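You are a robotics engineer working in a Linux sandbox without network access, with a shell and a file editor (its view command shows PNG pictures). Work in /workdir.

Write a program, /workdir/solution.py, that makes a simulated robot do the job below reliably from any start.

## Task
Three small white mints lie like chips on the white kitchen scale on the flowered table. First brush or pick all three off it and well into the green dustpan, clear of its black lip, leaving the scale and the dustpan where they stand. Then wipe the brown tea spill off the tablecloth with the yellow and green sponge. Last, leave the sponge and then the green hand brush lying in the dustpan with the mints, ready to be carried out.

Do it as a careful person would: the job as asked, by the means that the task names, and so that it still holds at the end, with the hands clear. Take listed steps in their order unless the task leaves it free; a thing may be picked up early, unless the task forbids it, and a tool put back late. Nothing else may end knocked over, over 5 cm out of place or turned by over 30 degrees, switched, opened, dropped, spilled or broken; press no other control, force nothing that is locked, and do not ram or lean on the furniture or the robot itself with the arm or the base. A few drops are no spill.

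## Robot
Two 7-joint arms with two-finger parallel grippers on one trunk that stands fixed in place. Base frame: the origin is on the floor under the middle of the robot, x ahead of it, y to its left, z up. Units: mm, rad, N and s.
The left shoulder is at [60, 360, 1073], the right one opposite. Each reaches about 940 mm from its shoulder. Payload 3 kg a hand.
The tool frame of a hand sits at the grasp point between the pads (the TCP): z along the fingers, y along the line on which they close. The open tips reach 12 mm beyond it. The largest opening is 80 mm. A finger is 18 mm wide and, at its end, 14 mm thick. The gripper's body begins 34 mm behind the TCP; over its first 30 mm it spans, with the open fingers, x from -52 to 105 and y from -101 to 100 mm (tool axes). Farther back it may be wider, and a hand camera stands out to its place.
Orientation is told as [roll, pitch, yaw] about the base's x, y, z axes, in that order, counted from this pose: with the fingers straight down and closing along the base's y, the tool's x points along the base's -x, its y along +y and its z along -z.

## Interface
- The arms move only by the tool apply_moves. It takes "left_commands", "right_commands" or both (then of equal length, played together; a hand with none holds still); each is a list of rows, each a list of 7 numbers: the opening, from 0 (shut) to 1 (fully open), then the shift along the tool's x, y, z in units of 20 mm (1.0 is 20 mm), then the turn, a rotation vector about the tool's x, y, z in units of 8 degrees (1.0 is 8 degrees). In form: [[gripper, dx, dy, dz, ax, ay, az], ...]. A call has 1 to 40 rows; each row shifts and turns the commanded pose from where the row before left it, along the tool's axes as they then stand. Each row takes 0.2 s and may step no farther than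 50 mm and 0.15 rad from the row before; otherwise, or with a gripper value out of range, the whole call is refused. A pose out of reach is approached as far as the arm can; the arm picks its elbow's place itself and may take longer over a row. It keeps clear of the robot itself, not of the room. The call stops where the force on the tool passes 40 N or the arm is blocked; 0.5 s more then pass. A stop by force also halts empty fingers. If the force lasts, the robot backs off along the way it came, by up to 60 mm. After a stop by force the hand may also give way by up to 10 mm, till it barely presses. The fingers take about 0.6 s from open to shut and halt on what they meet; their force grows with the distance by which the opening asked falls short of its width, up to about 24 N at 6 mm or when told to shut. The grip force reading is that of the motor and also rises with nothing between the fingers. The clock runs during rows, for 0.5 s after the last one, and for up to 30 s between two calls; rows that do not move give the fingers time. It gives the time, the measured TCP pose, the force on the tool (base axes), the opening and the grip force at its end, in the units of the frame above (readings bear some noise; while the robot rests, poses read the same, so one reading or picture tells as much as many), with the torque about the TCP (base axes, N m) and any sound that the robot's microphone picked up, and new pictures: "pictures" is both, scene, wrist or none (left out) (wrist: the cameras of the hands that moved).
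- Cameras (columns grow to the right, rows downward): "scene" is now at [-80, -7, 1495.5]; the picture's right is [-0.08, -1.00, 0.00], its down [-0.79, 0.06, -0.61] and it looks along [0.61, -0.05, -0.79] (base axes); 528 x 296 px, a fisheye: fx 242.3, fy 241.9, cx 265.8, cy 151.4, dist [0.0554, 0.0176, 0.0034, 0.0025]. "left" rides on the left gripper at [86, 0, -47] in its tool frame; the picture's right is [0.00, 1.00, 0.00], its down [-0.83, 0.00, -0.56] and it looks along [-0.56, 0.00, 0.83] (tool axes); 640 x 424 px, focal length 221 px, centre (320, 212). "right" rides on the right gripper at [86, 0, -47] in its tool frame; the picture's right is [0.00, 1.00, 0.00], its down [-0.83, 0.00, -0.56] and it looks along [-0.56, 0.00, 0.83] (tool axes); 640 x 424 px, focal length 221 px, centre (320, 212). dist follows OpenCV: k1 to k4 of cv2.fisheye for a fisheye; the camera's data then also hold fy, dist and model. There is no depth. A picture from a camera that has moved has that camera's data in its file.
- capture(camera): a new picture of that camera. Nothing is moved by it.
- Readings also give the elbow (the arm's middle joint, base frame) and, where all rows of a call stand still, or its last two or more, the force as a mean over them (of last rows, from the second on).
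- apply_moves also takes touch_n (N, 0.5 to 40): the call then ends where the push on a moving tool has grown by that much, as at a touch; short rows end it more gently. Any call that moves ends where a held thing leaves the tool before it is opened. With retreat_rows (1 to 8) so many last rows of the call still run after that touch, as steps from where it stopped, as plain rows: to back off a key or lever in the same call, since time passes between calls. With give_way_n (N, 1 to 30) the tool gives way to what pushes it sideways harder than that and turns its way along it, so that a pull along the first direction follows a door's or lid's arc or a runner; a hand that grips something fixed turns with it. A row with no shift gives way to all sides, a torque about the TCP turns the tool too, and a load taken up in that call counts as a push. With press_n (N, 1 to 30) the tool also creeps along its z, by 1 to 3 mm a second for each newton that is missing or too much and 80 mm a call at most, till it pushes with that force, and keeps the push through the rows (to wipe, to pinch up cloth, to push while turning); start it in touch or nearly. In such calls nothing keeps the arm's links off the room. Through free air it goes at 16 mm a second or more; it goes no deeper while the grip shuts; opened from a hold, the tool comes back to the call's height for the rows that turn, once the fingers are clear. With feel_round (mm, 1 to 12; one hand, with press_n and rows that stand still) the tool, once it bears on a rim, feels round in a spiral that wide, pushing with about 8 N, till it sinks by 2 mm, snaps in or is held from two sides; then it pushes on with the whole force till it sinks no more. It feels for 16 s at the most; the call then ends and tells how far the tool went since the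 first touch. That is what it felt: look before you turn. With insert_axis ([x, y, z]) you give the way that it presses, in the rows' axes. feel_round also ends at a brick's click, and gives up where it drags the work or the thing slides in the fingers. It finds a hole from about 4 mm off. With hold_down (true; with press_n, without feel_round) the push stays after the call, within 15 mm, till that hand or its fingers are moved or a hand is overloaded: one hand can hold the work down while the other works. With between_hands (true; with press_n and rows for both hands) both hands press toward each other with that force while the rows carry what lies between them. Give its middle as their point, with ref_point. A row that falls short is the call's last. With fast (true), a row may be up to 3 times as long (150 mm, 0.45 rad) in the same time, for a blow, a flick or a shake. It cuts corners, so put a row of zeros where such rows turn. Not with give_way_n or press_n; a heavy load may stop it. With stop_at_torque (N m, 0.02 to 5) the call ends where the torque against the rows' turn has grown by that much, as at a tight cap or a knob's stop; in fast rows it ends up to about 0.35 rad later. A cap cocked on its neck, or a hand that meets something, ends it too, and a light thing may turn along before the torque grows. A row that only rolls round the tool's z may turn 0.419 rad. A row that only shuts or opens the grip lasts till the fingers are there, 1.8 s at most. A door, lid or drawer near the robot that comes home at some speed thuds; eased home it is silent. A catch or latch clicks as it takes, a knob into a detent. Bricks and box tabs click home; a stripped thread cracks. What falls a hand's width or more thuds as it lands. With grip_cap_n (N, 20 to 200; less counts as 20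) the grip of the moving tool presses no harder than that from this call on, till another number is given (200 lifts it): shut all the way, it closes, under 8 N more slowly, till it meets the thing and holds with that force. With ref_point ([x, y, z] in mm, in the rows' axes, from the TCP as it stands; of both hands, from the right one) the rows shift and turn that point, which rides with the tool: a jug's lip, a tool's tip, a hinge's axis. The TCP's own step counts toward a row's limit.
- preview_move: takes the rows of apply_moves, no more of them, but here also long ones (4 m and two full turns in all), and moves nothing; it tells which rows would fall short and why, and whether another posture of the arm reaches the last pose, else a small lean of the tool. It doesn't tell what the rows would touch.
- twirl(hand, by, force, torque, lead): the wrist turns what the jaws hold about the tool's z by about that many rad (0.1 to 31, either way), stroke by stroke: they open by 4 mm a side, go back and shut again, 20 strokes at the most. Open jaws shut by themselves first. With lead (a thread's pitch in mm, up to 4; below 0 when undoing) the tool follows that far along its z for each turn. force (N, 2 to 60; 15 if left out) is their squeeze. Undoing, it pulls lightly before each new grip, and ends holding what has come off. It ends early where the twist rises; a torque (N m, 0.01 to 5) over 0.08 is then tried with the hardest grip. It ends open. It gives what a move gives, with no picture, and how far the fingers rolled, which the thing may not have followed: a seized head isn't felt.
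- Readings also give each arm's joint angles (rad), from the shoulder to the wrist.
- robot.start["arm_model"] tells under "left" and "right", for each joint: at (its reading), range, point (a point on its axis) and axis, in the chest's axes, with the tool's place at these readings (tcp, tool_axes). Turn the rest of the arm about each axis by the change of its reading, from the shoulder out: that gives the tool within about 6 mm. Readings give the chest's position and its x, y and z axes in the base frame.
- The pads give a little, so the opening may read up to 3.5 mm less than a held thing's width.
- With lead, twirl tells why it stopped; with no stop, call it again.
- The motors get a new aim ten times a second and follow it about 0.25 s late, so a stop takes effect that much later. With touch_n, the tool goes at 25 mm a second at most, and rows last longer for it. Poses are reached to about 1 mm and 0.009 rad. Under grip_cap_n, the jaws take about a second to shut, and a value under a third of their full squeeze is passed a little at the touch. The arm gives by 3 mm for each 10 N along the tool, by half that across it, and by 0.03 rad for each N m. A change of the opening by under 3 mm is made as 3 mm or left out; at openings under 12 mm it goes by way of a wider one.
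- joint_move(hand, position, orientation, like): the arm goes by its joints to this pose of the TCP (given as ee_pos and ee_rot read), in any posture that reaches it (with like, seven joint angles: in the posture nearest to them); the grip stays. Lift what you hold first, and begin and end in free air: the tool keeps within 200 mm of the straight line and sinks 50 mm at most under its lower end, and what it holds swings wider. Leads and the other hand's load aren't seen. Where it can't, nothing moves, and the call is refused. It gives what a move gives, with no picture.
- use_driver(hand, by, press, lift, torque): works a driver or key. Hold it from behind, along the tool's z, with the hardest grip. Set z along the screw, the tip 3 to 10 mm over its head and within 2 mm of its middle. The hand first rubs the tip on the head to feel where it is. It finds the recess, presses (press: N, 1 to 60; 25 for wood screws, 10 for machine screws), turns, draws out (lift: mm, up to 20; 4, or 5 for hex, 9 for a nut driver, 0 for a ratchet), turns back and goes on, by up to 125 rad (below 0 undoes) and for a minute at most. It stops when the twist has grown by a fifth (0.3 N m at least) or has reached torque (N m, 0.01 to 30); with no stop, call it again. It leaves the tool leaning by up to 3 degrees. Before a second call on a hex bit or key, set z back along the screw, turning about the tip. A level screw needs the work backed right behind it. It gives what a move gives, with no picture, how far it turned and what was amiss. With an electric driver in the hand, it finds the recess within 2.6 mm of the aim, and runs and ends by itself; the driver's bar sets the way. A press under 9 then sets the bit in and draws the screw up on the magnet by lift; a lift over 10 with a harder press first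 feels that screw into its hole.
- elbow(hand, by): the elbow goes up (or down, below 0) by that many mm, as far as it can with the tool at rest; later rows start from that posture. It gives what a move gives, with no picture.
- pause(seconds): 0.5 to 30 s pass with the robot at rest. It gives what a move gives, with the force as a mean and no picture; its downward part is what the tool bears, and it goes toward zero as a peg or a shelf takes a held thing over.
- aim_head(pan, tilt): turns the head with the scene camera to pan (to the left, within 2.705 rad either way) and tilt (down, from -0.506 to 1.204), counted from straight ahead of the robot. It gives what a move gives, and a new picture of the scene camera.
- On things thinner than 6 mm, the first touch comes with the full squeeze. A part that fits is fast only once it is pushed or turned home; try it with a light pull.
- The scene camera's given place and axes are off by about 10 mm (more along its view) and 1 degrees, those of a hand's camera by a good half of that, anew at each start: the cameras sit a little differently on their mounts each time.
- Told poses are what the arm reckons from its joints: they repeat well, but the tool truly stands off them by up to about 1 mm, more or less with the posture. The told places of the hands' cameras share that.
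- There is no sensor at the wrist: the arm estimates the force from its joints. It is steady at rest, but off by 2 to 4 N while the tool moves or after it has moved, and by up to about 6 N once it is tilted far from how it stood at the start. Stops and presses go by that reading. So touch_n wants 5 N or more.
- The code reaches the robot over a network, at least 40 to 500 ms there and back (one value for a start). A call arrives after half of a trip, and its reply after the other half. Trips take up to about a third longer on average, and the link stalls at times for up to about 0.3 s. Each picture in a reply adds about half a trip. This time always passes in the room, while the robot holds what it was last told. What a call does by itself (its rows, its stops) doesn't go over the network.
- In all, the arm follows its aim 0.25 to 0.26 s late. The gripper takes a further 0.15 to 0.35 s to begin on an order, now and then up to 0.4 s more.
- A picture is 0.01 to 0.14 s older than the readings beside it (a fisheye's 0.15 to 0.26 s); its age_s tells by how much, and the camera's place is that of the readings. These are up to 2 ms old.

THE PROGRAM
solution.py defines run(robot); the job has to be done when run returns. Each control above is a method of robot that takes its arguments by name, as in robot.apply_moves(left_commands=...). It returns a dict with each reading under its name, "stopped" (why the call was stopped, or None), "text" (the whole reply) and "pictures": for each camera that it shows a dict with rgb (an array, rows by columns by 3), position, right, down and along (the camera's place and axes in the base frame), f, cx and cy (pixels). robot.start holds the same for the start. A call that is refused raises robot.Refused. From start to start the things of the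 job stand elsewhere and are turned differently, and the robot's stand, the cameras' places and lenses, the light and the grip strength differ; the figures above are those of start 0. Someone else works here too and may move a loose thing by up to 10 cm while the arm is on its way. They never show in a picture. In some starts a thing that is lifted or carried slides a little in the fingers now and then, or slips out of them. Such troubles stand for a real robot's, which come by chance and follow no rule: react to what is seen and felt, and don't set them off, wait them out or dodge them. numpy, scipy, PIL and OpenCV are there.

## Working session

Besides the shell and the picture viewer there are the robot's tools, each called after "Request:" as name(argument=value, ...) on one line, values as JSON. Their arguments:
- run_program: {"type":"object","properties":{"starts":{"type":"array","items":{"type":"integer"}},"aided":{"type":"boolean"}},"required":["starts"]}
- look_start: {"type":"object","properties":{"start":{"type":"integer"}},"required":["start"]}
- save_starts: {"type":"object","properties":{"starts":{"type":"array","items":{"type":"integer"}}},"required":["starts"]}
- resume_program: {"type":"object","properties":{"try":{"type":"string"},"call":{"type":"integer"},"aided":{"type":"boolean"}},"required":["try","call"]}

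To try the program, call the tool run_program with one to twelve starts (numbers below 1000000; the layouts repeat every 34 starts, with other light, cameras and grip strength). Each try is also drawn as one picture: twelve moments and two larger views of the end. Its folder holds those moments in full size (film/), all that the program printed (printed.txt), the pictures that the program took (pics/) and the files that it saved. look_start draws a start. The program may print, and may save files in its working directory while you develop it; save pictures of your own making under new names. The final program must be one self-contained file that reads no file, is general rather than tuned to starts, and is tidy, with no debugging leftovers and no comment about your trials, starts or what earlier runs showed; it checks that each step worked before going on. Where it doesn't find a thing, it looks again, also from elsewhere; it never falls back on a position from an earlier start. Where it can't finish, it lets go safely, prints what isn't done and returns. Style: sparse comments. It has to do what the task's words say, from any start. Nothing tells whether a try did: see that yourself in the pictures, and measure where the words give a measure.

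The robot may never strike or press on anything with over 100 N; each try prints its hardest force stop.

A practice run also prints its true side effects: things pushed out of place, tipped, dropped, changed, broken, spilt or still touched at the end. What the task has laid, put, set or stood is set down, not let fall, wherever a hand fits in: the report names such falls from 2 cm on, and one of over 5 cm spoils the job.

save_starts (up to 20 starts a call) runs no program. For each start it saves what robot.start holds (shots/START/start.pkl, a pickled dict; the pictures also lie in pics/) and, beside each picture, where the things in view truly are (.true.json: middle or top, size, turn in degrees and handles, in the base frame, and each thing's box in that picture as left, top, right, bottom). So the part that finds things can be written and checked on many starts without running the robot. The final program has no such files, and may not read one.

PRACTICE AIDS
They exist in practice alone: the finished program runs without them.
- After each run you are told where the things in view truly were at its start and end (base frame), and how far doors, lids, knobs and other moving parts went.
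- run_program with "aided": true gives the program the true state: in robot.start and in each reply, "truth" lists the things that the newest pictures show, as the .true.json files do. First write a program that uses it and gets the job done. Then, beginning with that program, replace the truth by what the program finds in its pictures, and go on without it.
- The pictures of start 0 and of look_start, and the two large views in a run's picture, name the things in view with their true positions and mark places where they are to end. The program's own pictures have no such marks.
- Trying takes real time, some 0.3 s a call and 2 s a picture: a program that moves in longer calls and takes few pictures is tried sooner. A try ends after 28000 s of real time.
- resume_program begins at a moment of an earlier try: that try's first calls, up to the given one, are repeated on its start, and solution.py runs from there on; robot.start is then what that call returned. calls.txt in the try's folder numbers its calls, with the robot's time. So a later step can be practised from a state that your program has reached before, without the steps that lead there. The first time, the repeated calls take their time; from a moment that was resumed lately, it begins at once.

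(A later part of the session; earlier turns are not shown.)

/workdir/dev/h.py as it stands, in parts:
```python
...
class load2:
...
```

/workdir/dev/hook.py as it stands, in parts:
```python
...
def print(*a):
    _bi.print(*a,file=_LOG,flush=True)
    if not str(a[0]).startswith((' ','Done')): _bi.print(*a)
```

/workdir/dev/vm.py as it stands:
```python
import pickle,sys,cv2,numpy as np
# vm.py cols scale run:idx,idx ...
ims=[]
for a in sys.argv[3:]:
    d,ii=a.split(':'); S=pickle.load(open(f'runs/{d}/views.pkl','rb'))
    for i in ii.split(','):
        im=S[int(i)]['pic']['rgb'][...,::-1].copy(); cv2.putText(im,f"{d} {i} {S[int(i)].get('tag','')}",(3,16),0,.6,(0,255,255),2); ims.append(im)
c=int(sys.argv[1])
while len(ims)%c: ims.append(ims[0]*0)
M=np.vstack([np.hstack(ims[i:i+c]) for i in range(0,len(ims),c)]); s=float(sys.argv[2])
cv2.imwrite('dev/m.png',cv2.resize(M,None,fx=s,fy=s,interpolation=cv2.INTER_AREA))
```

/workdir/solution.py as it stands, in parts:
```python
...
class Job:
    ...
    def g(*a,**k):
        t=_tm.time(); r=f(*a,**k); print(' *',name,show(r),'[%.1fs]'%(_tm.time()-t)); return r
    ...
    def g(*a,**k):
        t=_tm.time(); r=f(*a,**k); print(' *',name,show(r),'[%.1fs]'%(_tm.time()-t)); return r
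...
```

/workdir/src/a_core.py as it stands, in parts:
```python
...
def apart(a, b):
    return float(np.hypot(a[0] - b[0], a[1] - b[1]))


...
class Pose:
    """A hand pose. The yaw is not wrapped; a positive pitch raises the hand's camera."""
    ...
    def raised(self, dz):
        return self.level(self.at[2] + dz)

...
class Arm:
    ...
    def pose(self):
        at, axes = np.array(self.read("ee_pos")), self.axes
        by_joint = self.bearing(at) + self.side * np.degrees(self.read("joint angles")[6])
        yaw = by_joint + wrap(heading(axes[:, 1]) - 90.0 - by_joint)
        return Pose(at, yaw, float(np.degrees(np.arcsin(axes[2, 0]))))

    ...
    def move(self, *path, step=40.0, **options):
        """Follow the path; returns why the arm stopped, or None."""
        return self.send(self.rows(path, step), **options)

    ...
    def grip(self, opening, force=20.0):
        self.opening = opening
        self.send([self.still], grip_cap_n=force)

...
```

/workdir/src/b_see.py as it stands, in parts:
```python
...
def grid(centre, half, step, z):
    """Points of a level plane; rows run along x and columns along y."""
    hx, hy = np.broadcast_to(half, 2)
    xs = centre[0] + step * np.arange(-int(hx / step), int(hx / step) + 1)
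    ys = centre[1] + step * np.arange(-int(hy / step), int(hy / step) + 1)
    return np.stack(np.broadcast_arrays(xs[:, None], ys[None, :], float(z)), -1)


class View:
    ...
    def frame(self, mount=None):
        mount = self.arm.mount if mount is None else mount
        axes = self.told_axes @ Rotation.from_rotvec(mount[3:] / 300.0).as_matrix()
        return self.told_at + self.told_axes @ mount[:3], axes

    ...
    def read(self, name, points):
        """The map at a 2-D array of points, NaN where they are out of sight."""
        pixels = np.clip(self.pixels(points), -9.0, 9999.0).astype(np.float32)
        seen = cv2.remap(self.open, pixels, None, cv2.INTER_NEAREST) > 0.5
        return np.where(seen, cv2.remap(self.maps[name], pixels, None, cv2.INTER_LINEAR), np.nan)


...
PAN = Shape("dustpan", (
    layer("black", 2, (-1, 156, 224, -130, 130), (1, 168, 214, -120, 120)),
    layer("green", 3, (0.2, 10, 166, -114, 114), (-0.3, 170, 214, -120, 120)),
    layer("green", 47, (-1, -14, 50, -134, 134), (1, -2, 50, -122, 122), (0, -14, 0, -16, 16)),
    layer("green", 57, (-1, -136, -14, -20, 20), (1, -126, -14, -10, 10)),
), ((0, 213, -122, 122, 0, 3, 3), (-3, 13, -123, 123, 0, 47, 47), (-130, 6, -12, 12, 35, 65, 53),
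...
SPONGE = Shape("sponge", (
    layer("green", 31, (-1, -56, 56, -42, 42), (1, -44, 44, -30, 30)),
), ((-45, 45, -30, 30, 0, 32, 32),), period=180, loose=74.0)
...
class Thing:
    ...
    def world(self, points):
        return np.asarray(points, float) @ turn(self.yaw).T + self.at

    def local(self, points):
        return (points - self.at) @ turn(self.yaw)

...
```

```bash
cd /workdir; ls runs/015_start41; grep -n -i "limit" runs/015_start41/calls.txt | cut -c1-700; grep -B3 -A6 "STOP stopped" runs/015_start48/log.txt | cut -c1-260; cat dev/h.py; cat dev/t19.py
```

```text
calls.txt
film
film.png
log.txt
pics
printed.txt
solution.py
views.pkl
 * mint_gone False [0.0s]
   127.9 r 10 rows {'touch_n': 8.0} -> (500 -288 791.7) yaw 54 pitch -0 gap 35.9 gf 0.1 F [1.0, 2.0, 2.5] elb 1346 [3s]
   130.8 r 11 rows {'touch_n': 6.0} -> (500 -288 780.3) yaw 54 pitch -0 gap 35.5 gf 0.0 F [3.4, 0.9, 2.6] elb 1340 [4s]
   133.2 r 1 rows {'grip_cap_n': 20.0} -> (500 -289 780.3) yaw 54 pitch 0 gap 10.1 gf 20.3 F [2.9, -2.3, 1.5] STOP stopped in row 1 (right hand): the force on the tool passed its limit at 40 N (the reading [7s]
 * choose right ('(469 248 768.6) yaw 239 pitch 0', 'room 7.8 slack 26') [0.5s]
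   135.0 r 3 rows  -> (500 -289 786.0) yaw 54 pitch 0 gap 9.8 gf 18.1 F [1.4, -1.5, 1.5] elb 1343 [3s]
   138.1 r 12 rows  -> (489 -100 785.8) yaw 119 pitch 0 gap 9.8 gf 19.1 F [1.8, -2.6, 0.7] elb 1319 [5s]
   139.4 r 3 rows  -> (490 -100 799.9) yaw 120 pitch -0 gap 9.8 gf 18.7 F [0.9, 0.9, 0.9] elb 1327 [2s]
   142.7 r 13 rows  -> (476 112 799.6) yaw 192 pitch -0 gap 9.8 gf 18.5 F [2.9, 0.4, 0.4] elb 1246 [9s]
   143.9 r 3 rows  -> (477 112 815.4) yaw 192 pitch 0 gap 9.8 gf 18.6 F [1.0, 0.8, 1.2] elb 1255 [2s]
--
   204.7 l 4 rows  -> (445 -32 799.8) yaw -6 pitch -1 gap 41.7 gf 6.0 F [0.3, -0.1, -0.1] elb 1309 [24s]
   207.6 l 11 rows  -> (656 -74 798.9) yaw 15 pitch 0 gap 41.7 gf 6.6 F [-0.6, -1.2, 0.0] elb 1187 [15s]
   209.3 l 5 rows {'touch_n': 8.0} -> (654 -74 790.1) yaw 15 pitch -0 gap 41.7 gf 6.4 F [-1.5, -0.5, 1.2] elb 1183 [10s]
   213.2 l 17 rows {'touch_n': 6.0} -> (656 -76 773.3) yaw 15 pitch -0 gap 42.1 gf 7.0 F [0.1, 1.3, 4.8] STOP stopped in row 16 (left hand): the force on the tool changed by as much as was asked; the  [26s]
   214.5 l 3 rows  -> (656 -75 772.0) yaw 15 pitch -1 gap 42.1 gf 7.0 F [0.8, -0.1, 5.9] elb 1172 [8s]
   217.4 l 11 rows  -> (631 10 771.1) yaw 15 pitch -1 gap 42.1 gf 7.2 F [0.6, -3.7, 6.6] elb 1229 [19s]
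   220.3 l 11 rows  -> (656 -69 769.6) yaw 15 pitch -0 gap 42.1 gf 7.6 F [-2.5, 4.4, 8.6] elb 1171 [13s]
   223.2 l 11 rows  -> (631 6 770.4) yaw 15 pitch 0 gap 42.1 gf 6.8 F [1.4, -5.0, 5.4] elb 1226 [16s]
   226.1 l 11 rows  -> (655 -70 769.7) yaw 15 pitch -0 gap 42.1 gf 7.4 F [-1.6, 5.4, 7.9] elb 1173 [14s]
   227.6 l 4 rows  -> (654 -72 795.0) yaw 15 pitch -0 gap 41.7 gf 6.4 F [0.5, 0.7, -0.9] elb 1188 [8s]
   228.9 l 3 rows  -> (666 -71 798.5) yaw 15 pitch -0 gap 41.7 gf 6.2 F [-0.5, -0.9, 0.1] elb 1182 [4s]
   230.6 l 5 rows {'touch_n': 8.0} -> (666 -71 790.1) yaw 15 pitch -1 gap 41.7 gf 6.2 F [0.3, 0.0, -0.4] elb 1177 [8s]
   234.3 l 17 rows {'touch_n': 6.0} -> (667 -72 773.4) yaw 15 pitch -0 gap 42.1 gf 7.3 F [0.7, 0.6, 3.6] STOP stopped in row 15 (left hand): the force on the tool changed by as much as was asked; the  [18s]
   235.6 l 3 rows  -> (666 -71 772.0) yaw 15 pitch -0 gap 42.1 gf 7.2 F [1.0, -1.1, 6.7] elb 1165 [7s]
   238.5 l 11 rows  -> (643 12 770.8) yaw 15 pitch -0 gap 42.1 gf 7.1 F [1.2, -3.6, 6.3] elb 1223 [14s]
   241.4 l 11 rows  -> (667 -68 770.1) yaw 15 pitch -0 gap 42.1 gf 7.5 F [-2.3, 3.9, 5.8] elb 1165 [14s]
   244.2 l 11 rows  -> (644 10 770.5) yaw 15 pitch -0 gap 42.1 gf 7.0 F [0.4, -3.9, 4.8] elb 1221 [11s]
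   247.1 l 11 rows  -> (665 -67 769.9) yaw 15 pitch -0 gap 42.1 gf 7.3 F [-0.4, 5.0, 7.2] elb 1166 [14s]
   248.6 l 4 rows  -> (665 -69 797.3) yaw 15 pitch 0 gap 41.7 gf 6.8 F [-1.0, -0.6, -0.7] elb 1182 [6s]
--
   270.6 l 4 rows  -> (594 235 798.4) yaw -39 pitch 3 gap 41.7 gf 6.6 F [0.9, -1.2, 0.7] elb 1305 [5s]
   272.4 l 6 rows  -> (605 271 798.7) yaw -14 pitch -1 gap 41.7 gf 6.3 F [-0.3, -0.5, 0.2] elb 1309 [7s]
   273.7 l 3 rows  -> (605 272 794.8) yaw -13 pitch -0 gap 41.7 gf 6.4 F [-0.3, -0.1, 0.6] elb 1307 [4s]
   277.9 l 18 rows {'touch_n': 8.0} -> (606 272 775.9) yaw -13 pitch -0 gap 42.1 gf 7.4 F [-0.8, 0.4, 5.8] STOP stopped in row 18 (left hand): the force on the tool changed by as much as was asked; the  [20s]
   279.8 l 1 rows {'grip_cap_n': 20.0} -> (606 272 775.8) yaw -13 pitch -0 gap 74.1 gf 0.1 F [0.5, -0.5, 0.5] elb 1296 [9s]
   281.9 l 7 rows  -> (606 272 834.3) yaw -13 pitch -1 gap 74.1 gf 0.1 F [-0.7, 0.2, 0.4] elb 1328 [4s]
   283.2 l 3 rows  -> (606 272 860.3) yaw -13 pitch -1 gap 74.1 gf 0.1 F [1.2, 0.6, 0.5] elb 1339 [1s]
   286.7 l 14 rows  -> (535 217 930.3) yaw 68 pitch -10 gap 74.1 gf 0.1 F [0.0, 0.9, -0.2] elb 1383 [3s]
  look 23 [('mint', [476.0, 180.0, 756.0], -70.0, 0), ('dustpa', [550.0, 192.0, 782.0], 90.0, 0), ('mint', [469.0, 247.0, 757.0], -26.0, 0), ('mint', [457.0, 212.0, 757.0], 84.0, 0), ('sponge', [607.0, 272.0, 770.0], None, None), ('hand b', [750.0, 59.0, 789.0
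   290.5 l 14 rows  -> (513 258 930.6) yaw -13 pitch -10 gap 74.1 gf 0.1 F [0.2, -0.1, 1.2] elb 1394 [3s]
--
   324.8 l 4 rows  -> (705 122 863.7) yaw -113 pitch -0 gap 35.9 gf 35.1 F [-0.7, 0.0, -1.3] elb 1269 [2s]
   328.3 l 14 rows  -> (551 216 862.3) yaw -194 pitch -0 gap 35.9 gf 35.3 F [0.5, -0.6, -2.1] elb 1356 [4s]
   329.8 l 4 rows  -> (551 216 821.9) yaw -194 pitch 0 gap 35.9 gf 35.0 F [0.0, -0.8, -1.4] elb 1338 [2s]
   333.5 l 19 rows {'touch_n': 8.0} -> (551 216 806.4) yaw -194 pitch -0 gap 35.9 gf 34.9 F [-0.6, -0.2, -1.8] STOP stopped in row 15 (left hand): the force on the tool changed by as much as was asked; the  [6s]
   334.8 l 1 rows {'grip_cap_n': 20.0} -> (551 216 806.4) yaw -194 pitch -0 gap 53.8 gf 0.1 F [-0.7, -0.4, 1.1] elb 1330 [2s]
   336.8 l 7 rows  -> (551 216 866.3) yaw -194 pitch 0 gap 53.8 gf 0.1 F [0.3, 0.9, 0.2] elb 1358 [2s]
   338.7 l 6 rows  -> (586 255 929.9) yaw -173 pitch -10 gap 53.8 gf 0.0 F [0.3, 0.5, 0.0] elb 1359 [1s]
  look 31 [('mint', [476.0, 180.0, 756.0], -70.0, 0), ('dustpa', [550.0, 192.0, 782.0], 90.0, 0), ('mint', [469.0, 247.0, 757.0], -26.0, 0), ('sponge', [607.0, 272.0, 770.0], None, None), ('hand b', [517.0, 224.0, 792.0], -14.0, 1)]
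   342.5 l 14 rows  -> (550 287 930.0) yaw -93 pitch -10 gap 53.8 gf 0.0 F [0.4, -0.5, 0.2] elb 1383 [3s]
  look 32 [('dustpa', [550.0, 192.0, 782.0], 90.0, 0), ('mint', [469.0, 247.0, 757.0], -26.0, 0), ('mint', [457.0, 212.0, 757.0], 84.0, 0), ('sponge', [607.0, 272.0, 770.0], None, None), ('hand b', [517.0, 224.0, 792.0], -14.0, 1)]
import pickle,sys,time,os,numpy as np,cv2
src=open('/workdir/src/a_core.py').read()+open('/workdir/src/b_see.py').read()
exec(compile(src,'src','exec'))
RUNS=['006_start%d'%s for s in (1,4,5,6,10,11,12,13,16,34)]
class FA:
    def __init__(s,n): s.name=n; s.mount=np.zeros(6); s.load=None
def load(run,cal=True):
    S=pickle.load(open(f'/workdir/runs/{run}/views.pkl','rb'))
    A={n:FA(n) for n in ('left','right')}
    V=[]
    for d in S:
        a=A[d['arm']]; ax=d['axes']
        a.pose=Pose(np.array(d['at']),heading(ax[:,1])-90,float(np.degrees(np.arcsin(ax[2,0])))); a.gap=d['gap']; a.load=d.get('load')
        v=View(a,d['pic']); v.rgb=d['pic']['rgb']; v.truth=d.get('truth'); v.tag=d.get('tag'); V.append(v)
    z=750
    if cal:
        f=f'/workdir/runs/{run}/cal.pkl'
        if cal!='new' and os.path.exists(f): z,A['left'].mount,A['right'].mount=pickle.load(open(f,'rb'))
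        else:
            z=calibrate(list(A.values()),[V[i] for i in (2,3,4,5,12,13,14,15)],750.)
            pickle.dump((z,A['left'].mount,A['right'].mount),open(f,'wb'))
    return V,z
def truth(V,name,upto=None):
    out=None
    for v in V[:upto]:
        t=[t for t in v.truth if t['name']==name]
        if t and (name!='mint' or len(t)==3): out=t
    return out
def rgb_at(v,P):
    return cv2.remap(v.rgb,np.clip(v.pixels(P),-9,9999).astype(np.float32),None,cv2.INTER_LINEAR)[...,::-1]
def tile(rows,f='/workdir/dev/m.png',s=1):
    def c(a):
        a=np.nan_to_num(np.asarray(a))
        if a.dtype!=np.uint8: a=(np.clip(a,0,1)*255).astype(np.uint8)
        if a.ndim==2: a=np.dstack([a]*3)
        return np.pad(a,((1,1),(1,1),(0,0)),constant_values=128)
    R=[np.hstack([c(a) for a in r]) for r in rows]
    w=max(r.shape[1] for r in R)
    M=np.vstack([np.pad(r,((0,0),(0,w-r.shape[1]),(0,0))) for r in R])
    cv2.imwrite(f,cv2.resize(M,None,fx=s,fy=s,interpolation=cv2.INTER_AREA if s<1 else cv2.INTER_NEAREST))
SH={s.name:s for s in (MINT,SPONGE,BRUSH)}
class load2:
    def __init__(s,run):
        s.S=pickle.load(open(f'/workdir/runs/{run}/views.pkl','rb')); s.A={n:FA(n) for n in ('left','right')}
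        for d in s.S: s.A[d['arm']].mount=d['mount']
    def __len__(s): return len(s.S)
    def __getitem__(s,i):
        if isinstance(i,slice): return [s[k] for k in range(len(s.S))[i]]
        d=s.S[i]; a=s.A[d['arm']]; ax=d['axes']
        a.pose=Pose(np.array(d['at']),d['yaw'],float(np.degrees(np.arcsin(ax[2,0])))); a.gap=d['gap']; l=d['load']
        a.load=l and Load(Thing(SH[l['shape']],l['at'],l['yaw']),Pose(*l['g']))
        v=View(a,d['pic']); v.rgb=d['pic']['rgb']; v.truth=d.get('truth'); v.load=a.load
        return v
import sys,glob; sys.path.insert(0,'dev')
from h import *
for run in ['013_start3','013_start4','013_start11']:
    V=load2(run); T={t['name']:t for v in V[-4:] for t in v.truth}
    pan=Thing(PAN,np.array([T['dustpan']['centre'][0],T['dustpan']['centre'][1]-42,750.]),90.); m=pan.world((100,0,3))
    print(T['sponge']['centre'],T['hand brush']['centre'],T['hand brush']['yaw'])
    for vs in (V[-12:-8],V[-4:]):
        print('  ',[(s.name,f.at.round(1).tolist(),round(f.yaw),round(float(f.score),2)) for s in (SPONGE_SIDES,BRISTLES) for f in [fit(s,vs,m,140.)]])
```

```bash
cd /workdir; python dev/vm.py 3 0.66 015_start43:23,24,25,26,8,9 015_start35:22,23,24
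```

```text
(no output)
```

View /workdir/dev/m.png

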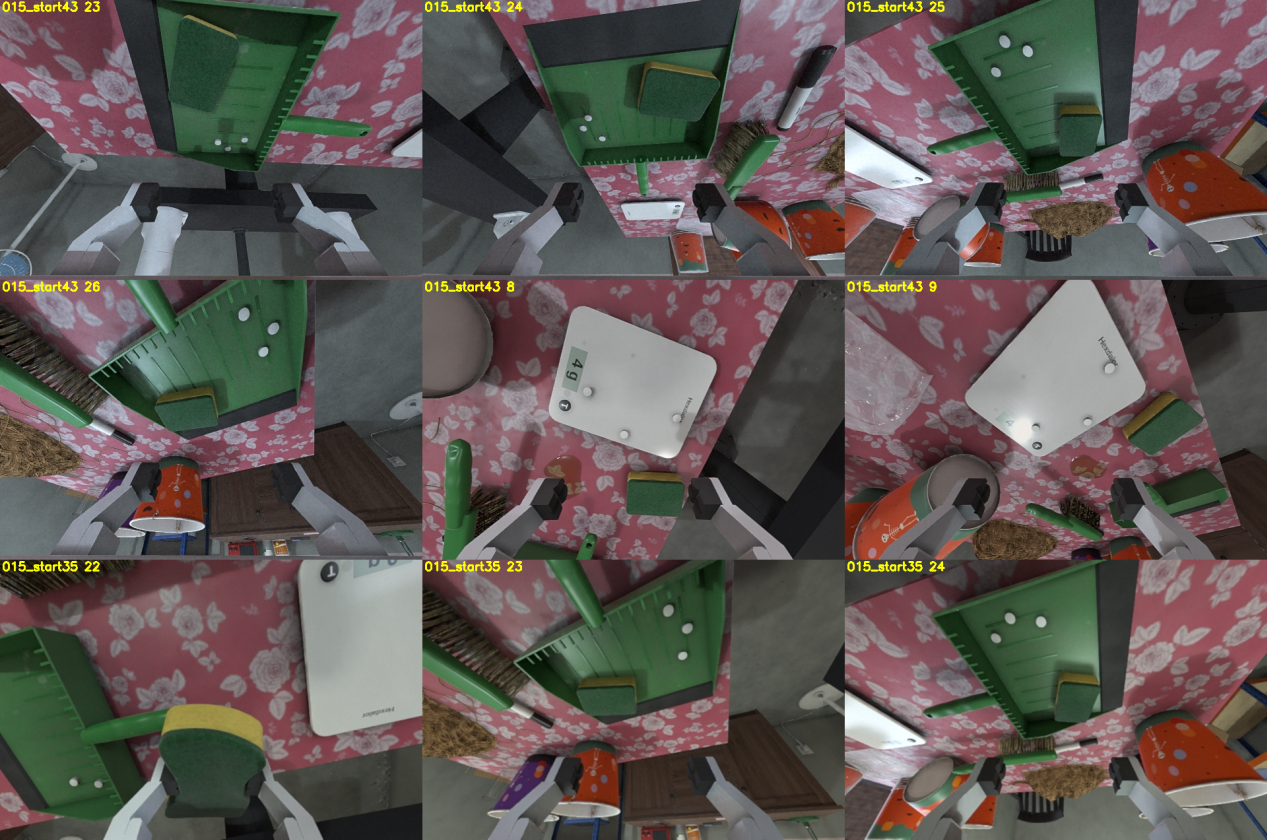

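```bash
cd /workdir; grep -n "stop" runs/015_start41/calls.txt | cut -c1-900 | head -5; sed -n 60,64p runs/015_start41/calls.txt | cut -c1-400
```

```text
60 123.4 s apply_moves
61 123.5 s capture
62 126.2 s apply_moves
63 129.0 s apply_moves
64 130.5 s apply_moves
```

```bash
cd /workdir; cat > dev/t20.py <<'E'
import sys,glob,re; sys.path.insert(0,'dev')
from h import *
def med(v,P,names=('red','blue','light')):
    return [np.nanmedian(v.read(n,P)) if np.isfinite(v.read(n,P)).sum()>5 else np.nan for n in names]
def f(a): return '(%5.2f %5.2f %5.2f)'%tuple(a)
import warnings; warnings.simplefilter('ignore')
for run in sorted(glob.glob('runs/015*')+glob.glob('runs/013_start3')+glob.glob('runs/013_start4')):
    run=run[5:]; V=load2(run)
    idx=[i for i in range(len(V)) if abs(np.degrees(np.arcsin(V.S[i]['axes'][2,0]))+10)<2.5 and abs(V.S[i]['at'][2]-930)<4 and any(t['name']=='sponge' and t['centre'][2]==770 for t in V.S[i]['truth'])][:4]
    out=[]
    for i in idx:
        v=V[i]; T={t['name']:t for t in v.truth}
        sp=Thing(SPONGE,np.array([*T['sponge']['centre'][:2],753.]),-14.)
        c=v.frame()[0]; l=sp.local(c)
        cl=(v.maps['pink']*v.open>0.5)&(v.maps['red']>0.5)
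        cloth=[np.median(v.maps[n][cl]) for n in ('red','blue','light')]
        if abs(l[0])-45>abs(l[1])-30: P=np.array([[(45*np.sign(l[0]),y,z) for y in range(-20,21,2)] for z in range(6,20,2)],float)
        else: P=np.array([[(x,30*np.sign(l[1]),z) for x in range(-35,36,2)] for z in range(6,20,2)],float)
        top=grid((0,0),(35,20),2,32)
        pan=Thing(PAN,np.array([T['dustpan']['centre'][0],T['dustpan']['centre'][1]-42,750.]),90.)
        out.append((cloth,med(v,sp.world(P)),med(v,sp.world(top)),med(v,pan.world(grid((120,40),30,2,3)))))
    out=np.array(out)
    print(run,'cloth',f(np.median(out[:,0],0)),'top',f(np.nanmedian(out[:,2],0)),'floor',f(np.nanmedian(out[:,3],0)),'sides',*[f(o) for o in out[:,1]])
E
python dev/t20.py
```

```text
013_start3 cloth ( 0.60  0.05  0.00) top (-0.41 -0.41 -0.13) floor (-0.32 -0.47  0.24) sides ( 0.08 -0.53  0.44) ( 0.16 -0.80  0.14) ( 0.16 -0.88 -0.05) (-0.46 -0.52  0.42)
013_start4 cloth ( 0.60  0.08  0.00) top (-0.42 -0.38 -0.09) floor (-0.30 -0.42  0.21) sides ( 0.09 -0.53  0.45) ( 0.16 -0.76  0.09) ( 0.17 -0.89 -0.15) (-0.42 -0.44  0.38)
015_start35 cloth ( 0.56  0.09  0.00) top (-0.47 -0.36 -0.03) floor (-0.41 -0.42  0.27) sides ( 0.02 -0.73 -0.05) ( 0.09 -0.81  0.13) ( 0.08 -0.73  0.18) ( 0.03 -0.53  0.42)
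015_start41 cloth ( 0.61  0.08  0.00) top (-0.38 -0.35 -0.08) floor (-0.34 -0.43  0.20) sides ( 0.12 -0.69 -0.00) ( 0.16 -0.83 -0.06) ( 0.19 -0.77  0.20) (-0.16 -0.36  0.02)
015_start42 cloth ( 0.63  0.08  0.00) top (-0.37 -0.37 -0.13) floor (-0.32 -0.45  0.25) sides ( 0.09 -0.44  0.41) ( 0.19 -0.72  0.11) ( 0.18 -0.79  0.09) ( 0.17 -0.90 -0.07)
015_start43 cloth ( 0.55  0.20  0.00) top (-0.53 -0.26 -0.06) floor (-0.45 -0.32  0.31) sides (-0.17 -0.29  0.24) ( 0.04 -0.62  0.28) ( 0.04 -0.71 -0.06) ( 0.01 -0.73 -0.11)
015_start44 cloth ( 0.57  0.13  0.00) top (-0.46 -0.31 -0.06) floor (-0.40 -0.37  0.28) sides ( 0.08 -0.75  0.03) ( 0.09 -0.75  0.09) ( 0.10 -0.69  0.12) ( 0.03 -0.44  0.45)
015_start45 cloth ( 0.61  0.08  0.00) top (-0.42 -0.37 -0.14) floor (-0.37 -0.45  0.25) sides (-0.26 -0.38 -0.07) ( 0.15 -0.79  0.11) ( 0.15 -0.88  0.08) ( 0.07 -0.75 -0.01)
015_start46 cloth ( 0.59  0.11  0.00) top (-0.44 -0.34 -0.09) floor (-0.39 -0.42  0.27) sides ( 0.09 -0.69  0.08) ( 0.12 -0.79  0.13) ( 0.09 -0.62  0.04) (-0.35 -0.36 -0.13)
015_start47 cloth ( 0.62  0.06  0.00) top (-0.38 -0.38 -0.08) floor (-0.33 -0.45  0.26) sides ( 0.13 -0.78  0.00) ( 0.17 -0.82  0.02) (-0.13 -0.49  0.04) (-0.41 -0.43 -0.04)
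015_start48 cloth ( 0.56  0.13  0.00) top (-0.47 -0.32 -0.01) floor (-0.42 -0.40  0.28) sides ( 0.06 -0.78 -0.04) ( 0.08 -0.76  0.14) ( 0.08 -0.67  0.22) (-0.02 -0.41  0.48)
015_start49 cloth ( 0.62  0.07  0.00) top (-0.37 -0.36 -0.12) floor (-0.32 -0.44  0.24) sides (-0.14 -0.38  0.00) ( 0.20 -0.77  0.16) ( 0.19 -0.82  0.14) ( 0.10 -0.74 -0.06)
015_start50 cloth ( 0.60  0.09  0.00) top (-0.39 -0.36 -0.07) floor (-0.33 -0.42  0.22) sides ( 0.12 -0.76 -0.15) ( 0.18 -0.80 -0.09) ( 0.19 -0.75  0.20) ( 0.07 -0.45  0.47)
015_start51 cloth ( 0.60  0.10  0.00) top (-0.41 -0.34 -0.14) floor (-0.35 -0.41  0.28) sides (-0.24 -0.36 -0.07) ( 0.14 -0.65  0.19) ( 0.15 -0.78  0.15) ( 0.09 -0.75 -0.07)
```

```bash
cd /workdir; cat > dev/exp_slip.py <<'E'

def run(robot):
    import builtins
    arm=Arm(robot,'right'); left=Arm(robot,'left')
    left.move(Pose(np.array([350.,500,1080]),0.))
    out=open('exp.txt','w')
    def truth():
        return robot.capture(camera='right')['truth']
    arm.move(Pose(np.array([560.,-220,950]),0.,20.))
    T=truth(); S=np.array([t for t in T if t['name']=='kitchen scale'][0]['centre'])
    rng=np.random.default_rng(int(abs(robot.start['left_ee_pos'][0])*10))
    def mints(T): return [np.array(t['centre']) for t in T if t['name']=='mint' and abs(t['centre'][2]-771)<1.5 and abs(t['centre'][0]-S[0])<104 and abs(t['centre'][1]-S[1])<80]
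    M=mints(T)
    for cyc in range(22):
        M=[m for m in M if all(o is m or apart(m,o)>42 for o in M) and apart(m,S+(86,55,0))>45]
        if not M: break
        m=M[rng.integers(len(M))]
        d=[-0.3,0.7,1.7][cyc%3]; step=[24.,12.][(cyc//3)%2]
        yaw=float(rng.uniform(20,90)); g=Pose(np.array([m[0],m[1],780.+d]),yaw)
        arm.opening=36.
        arm.move(g.raised(40),g.raised(12)); arm.move(g,step=1.5,touch_n=6.)
        z0=arm.pose.at[2]; g=arm.pose
        arm.grip(0.); gap0=arm.gap; st=arm.reading['stopped']; gf=arm.read('grip_force')
        res='ok'; t0=arm.reading['time']
        if gap0>14: arm.grip(0.); gap0=arm.gap
        arm.move(g.raised(9))
        gaps=[]
        for k in range(4):
            p=Pose(np.array([S[0]+(-20,-60,20,-60)[k],S[1]+(55,-55,55,-55)[k],790.]),yaw+(25,0,25,0)[k])
            s=arm.move(p,step=step); gaps.append(arm.gap)
            if s or arm.gap<2.5:
                res='SLIP leg %d t %.1f %s'%(k,arm.reading['time']-t0,(s or '')[:70]); break
        rel=None
        if res=='ok':
            arm.move(g.raised(9),step=step)
            T=truth(); c=[t for t in T if t['name']=='mint' and apart(t['centre'],g.at)<12]
            if c: rel=(arm.pose.local(np.array(c[0]['centre'])).round(1).tolist(),c[0].get('tilt'))
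            arm.move(g.raised(2),step=2.)
        arm.grip(30.); arm.move(arm.pose.raised(40),Pose(np.array([S[0]+20,S[1],900]),30.,10.))
        print(cyc,'d',d,'step',step,'z %.1f'%z0,'gap',gap0,'gf',gf,'STOP' if st else '',gaps,rel,res,file=out,flush=True)
        M=mints(truth())
E
cat src/a_core.py dev/exp_slip.py > solution.py
```

```text
(no output)
```

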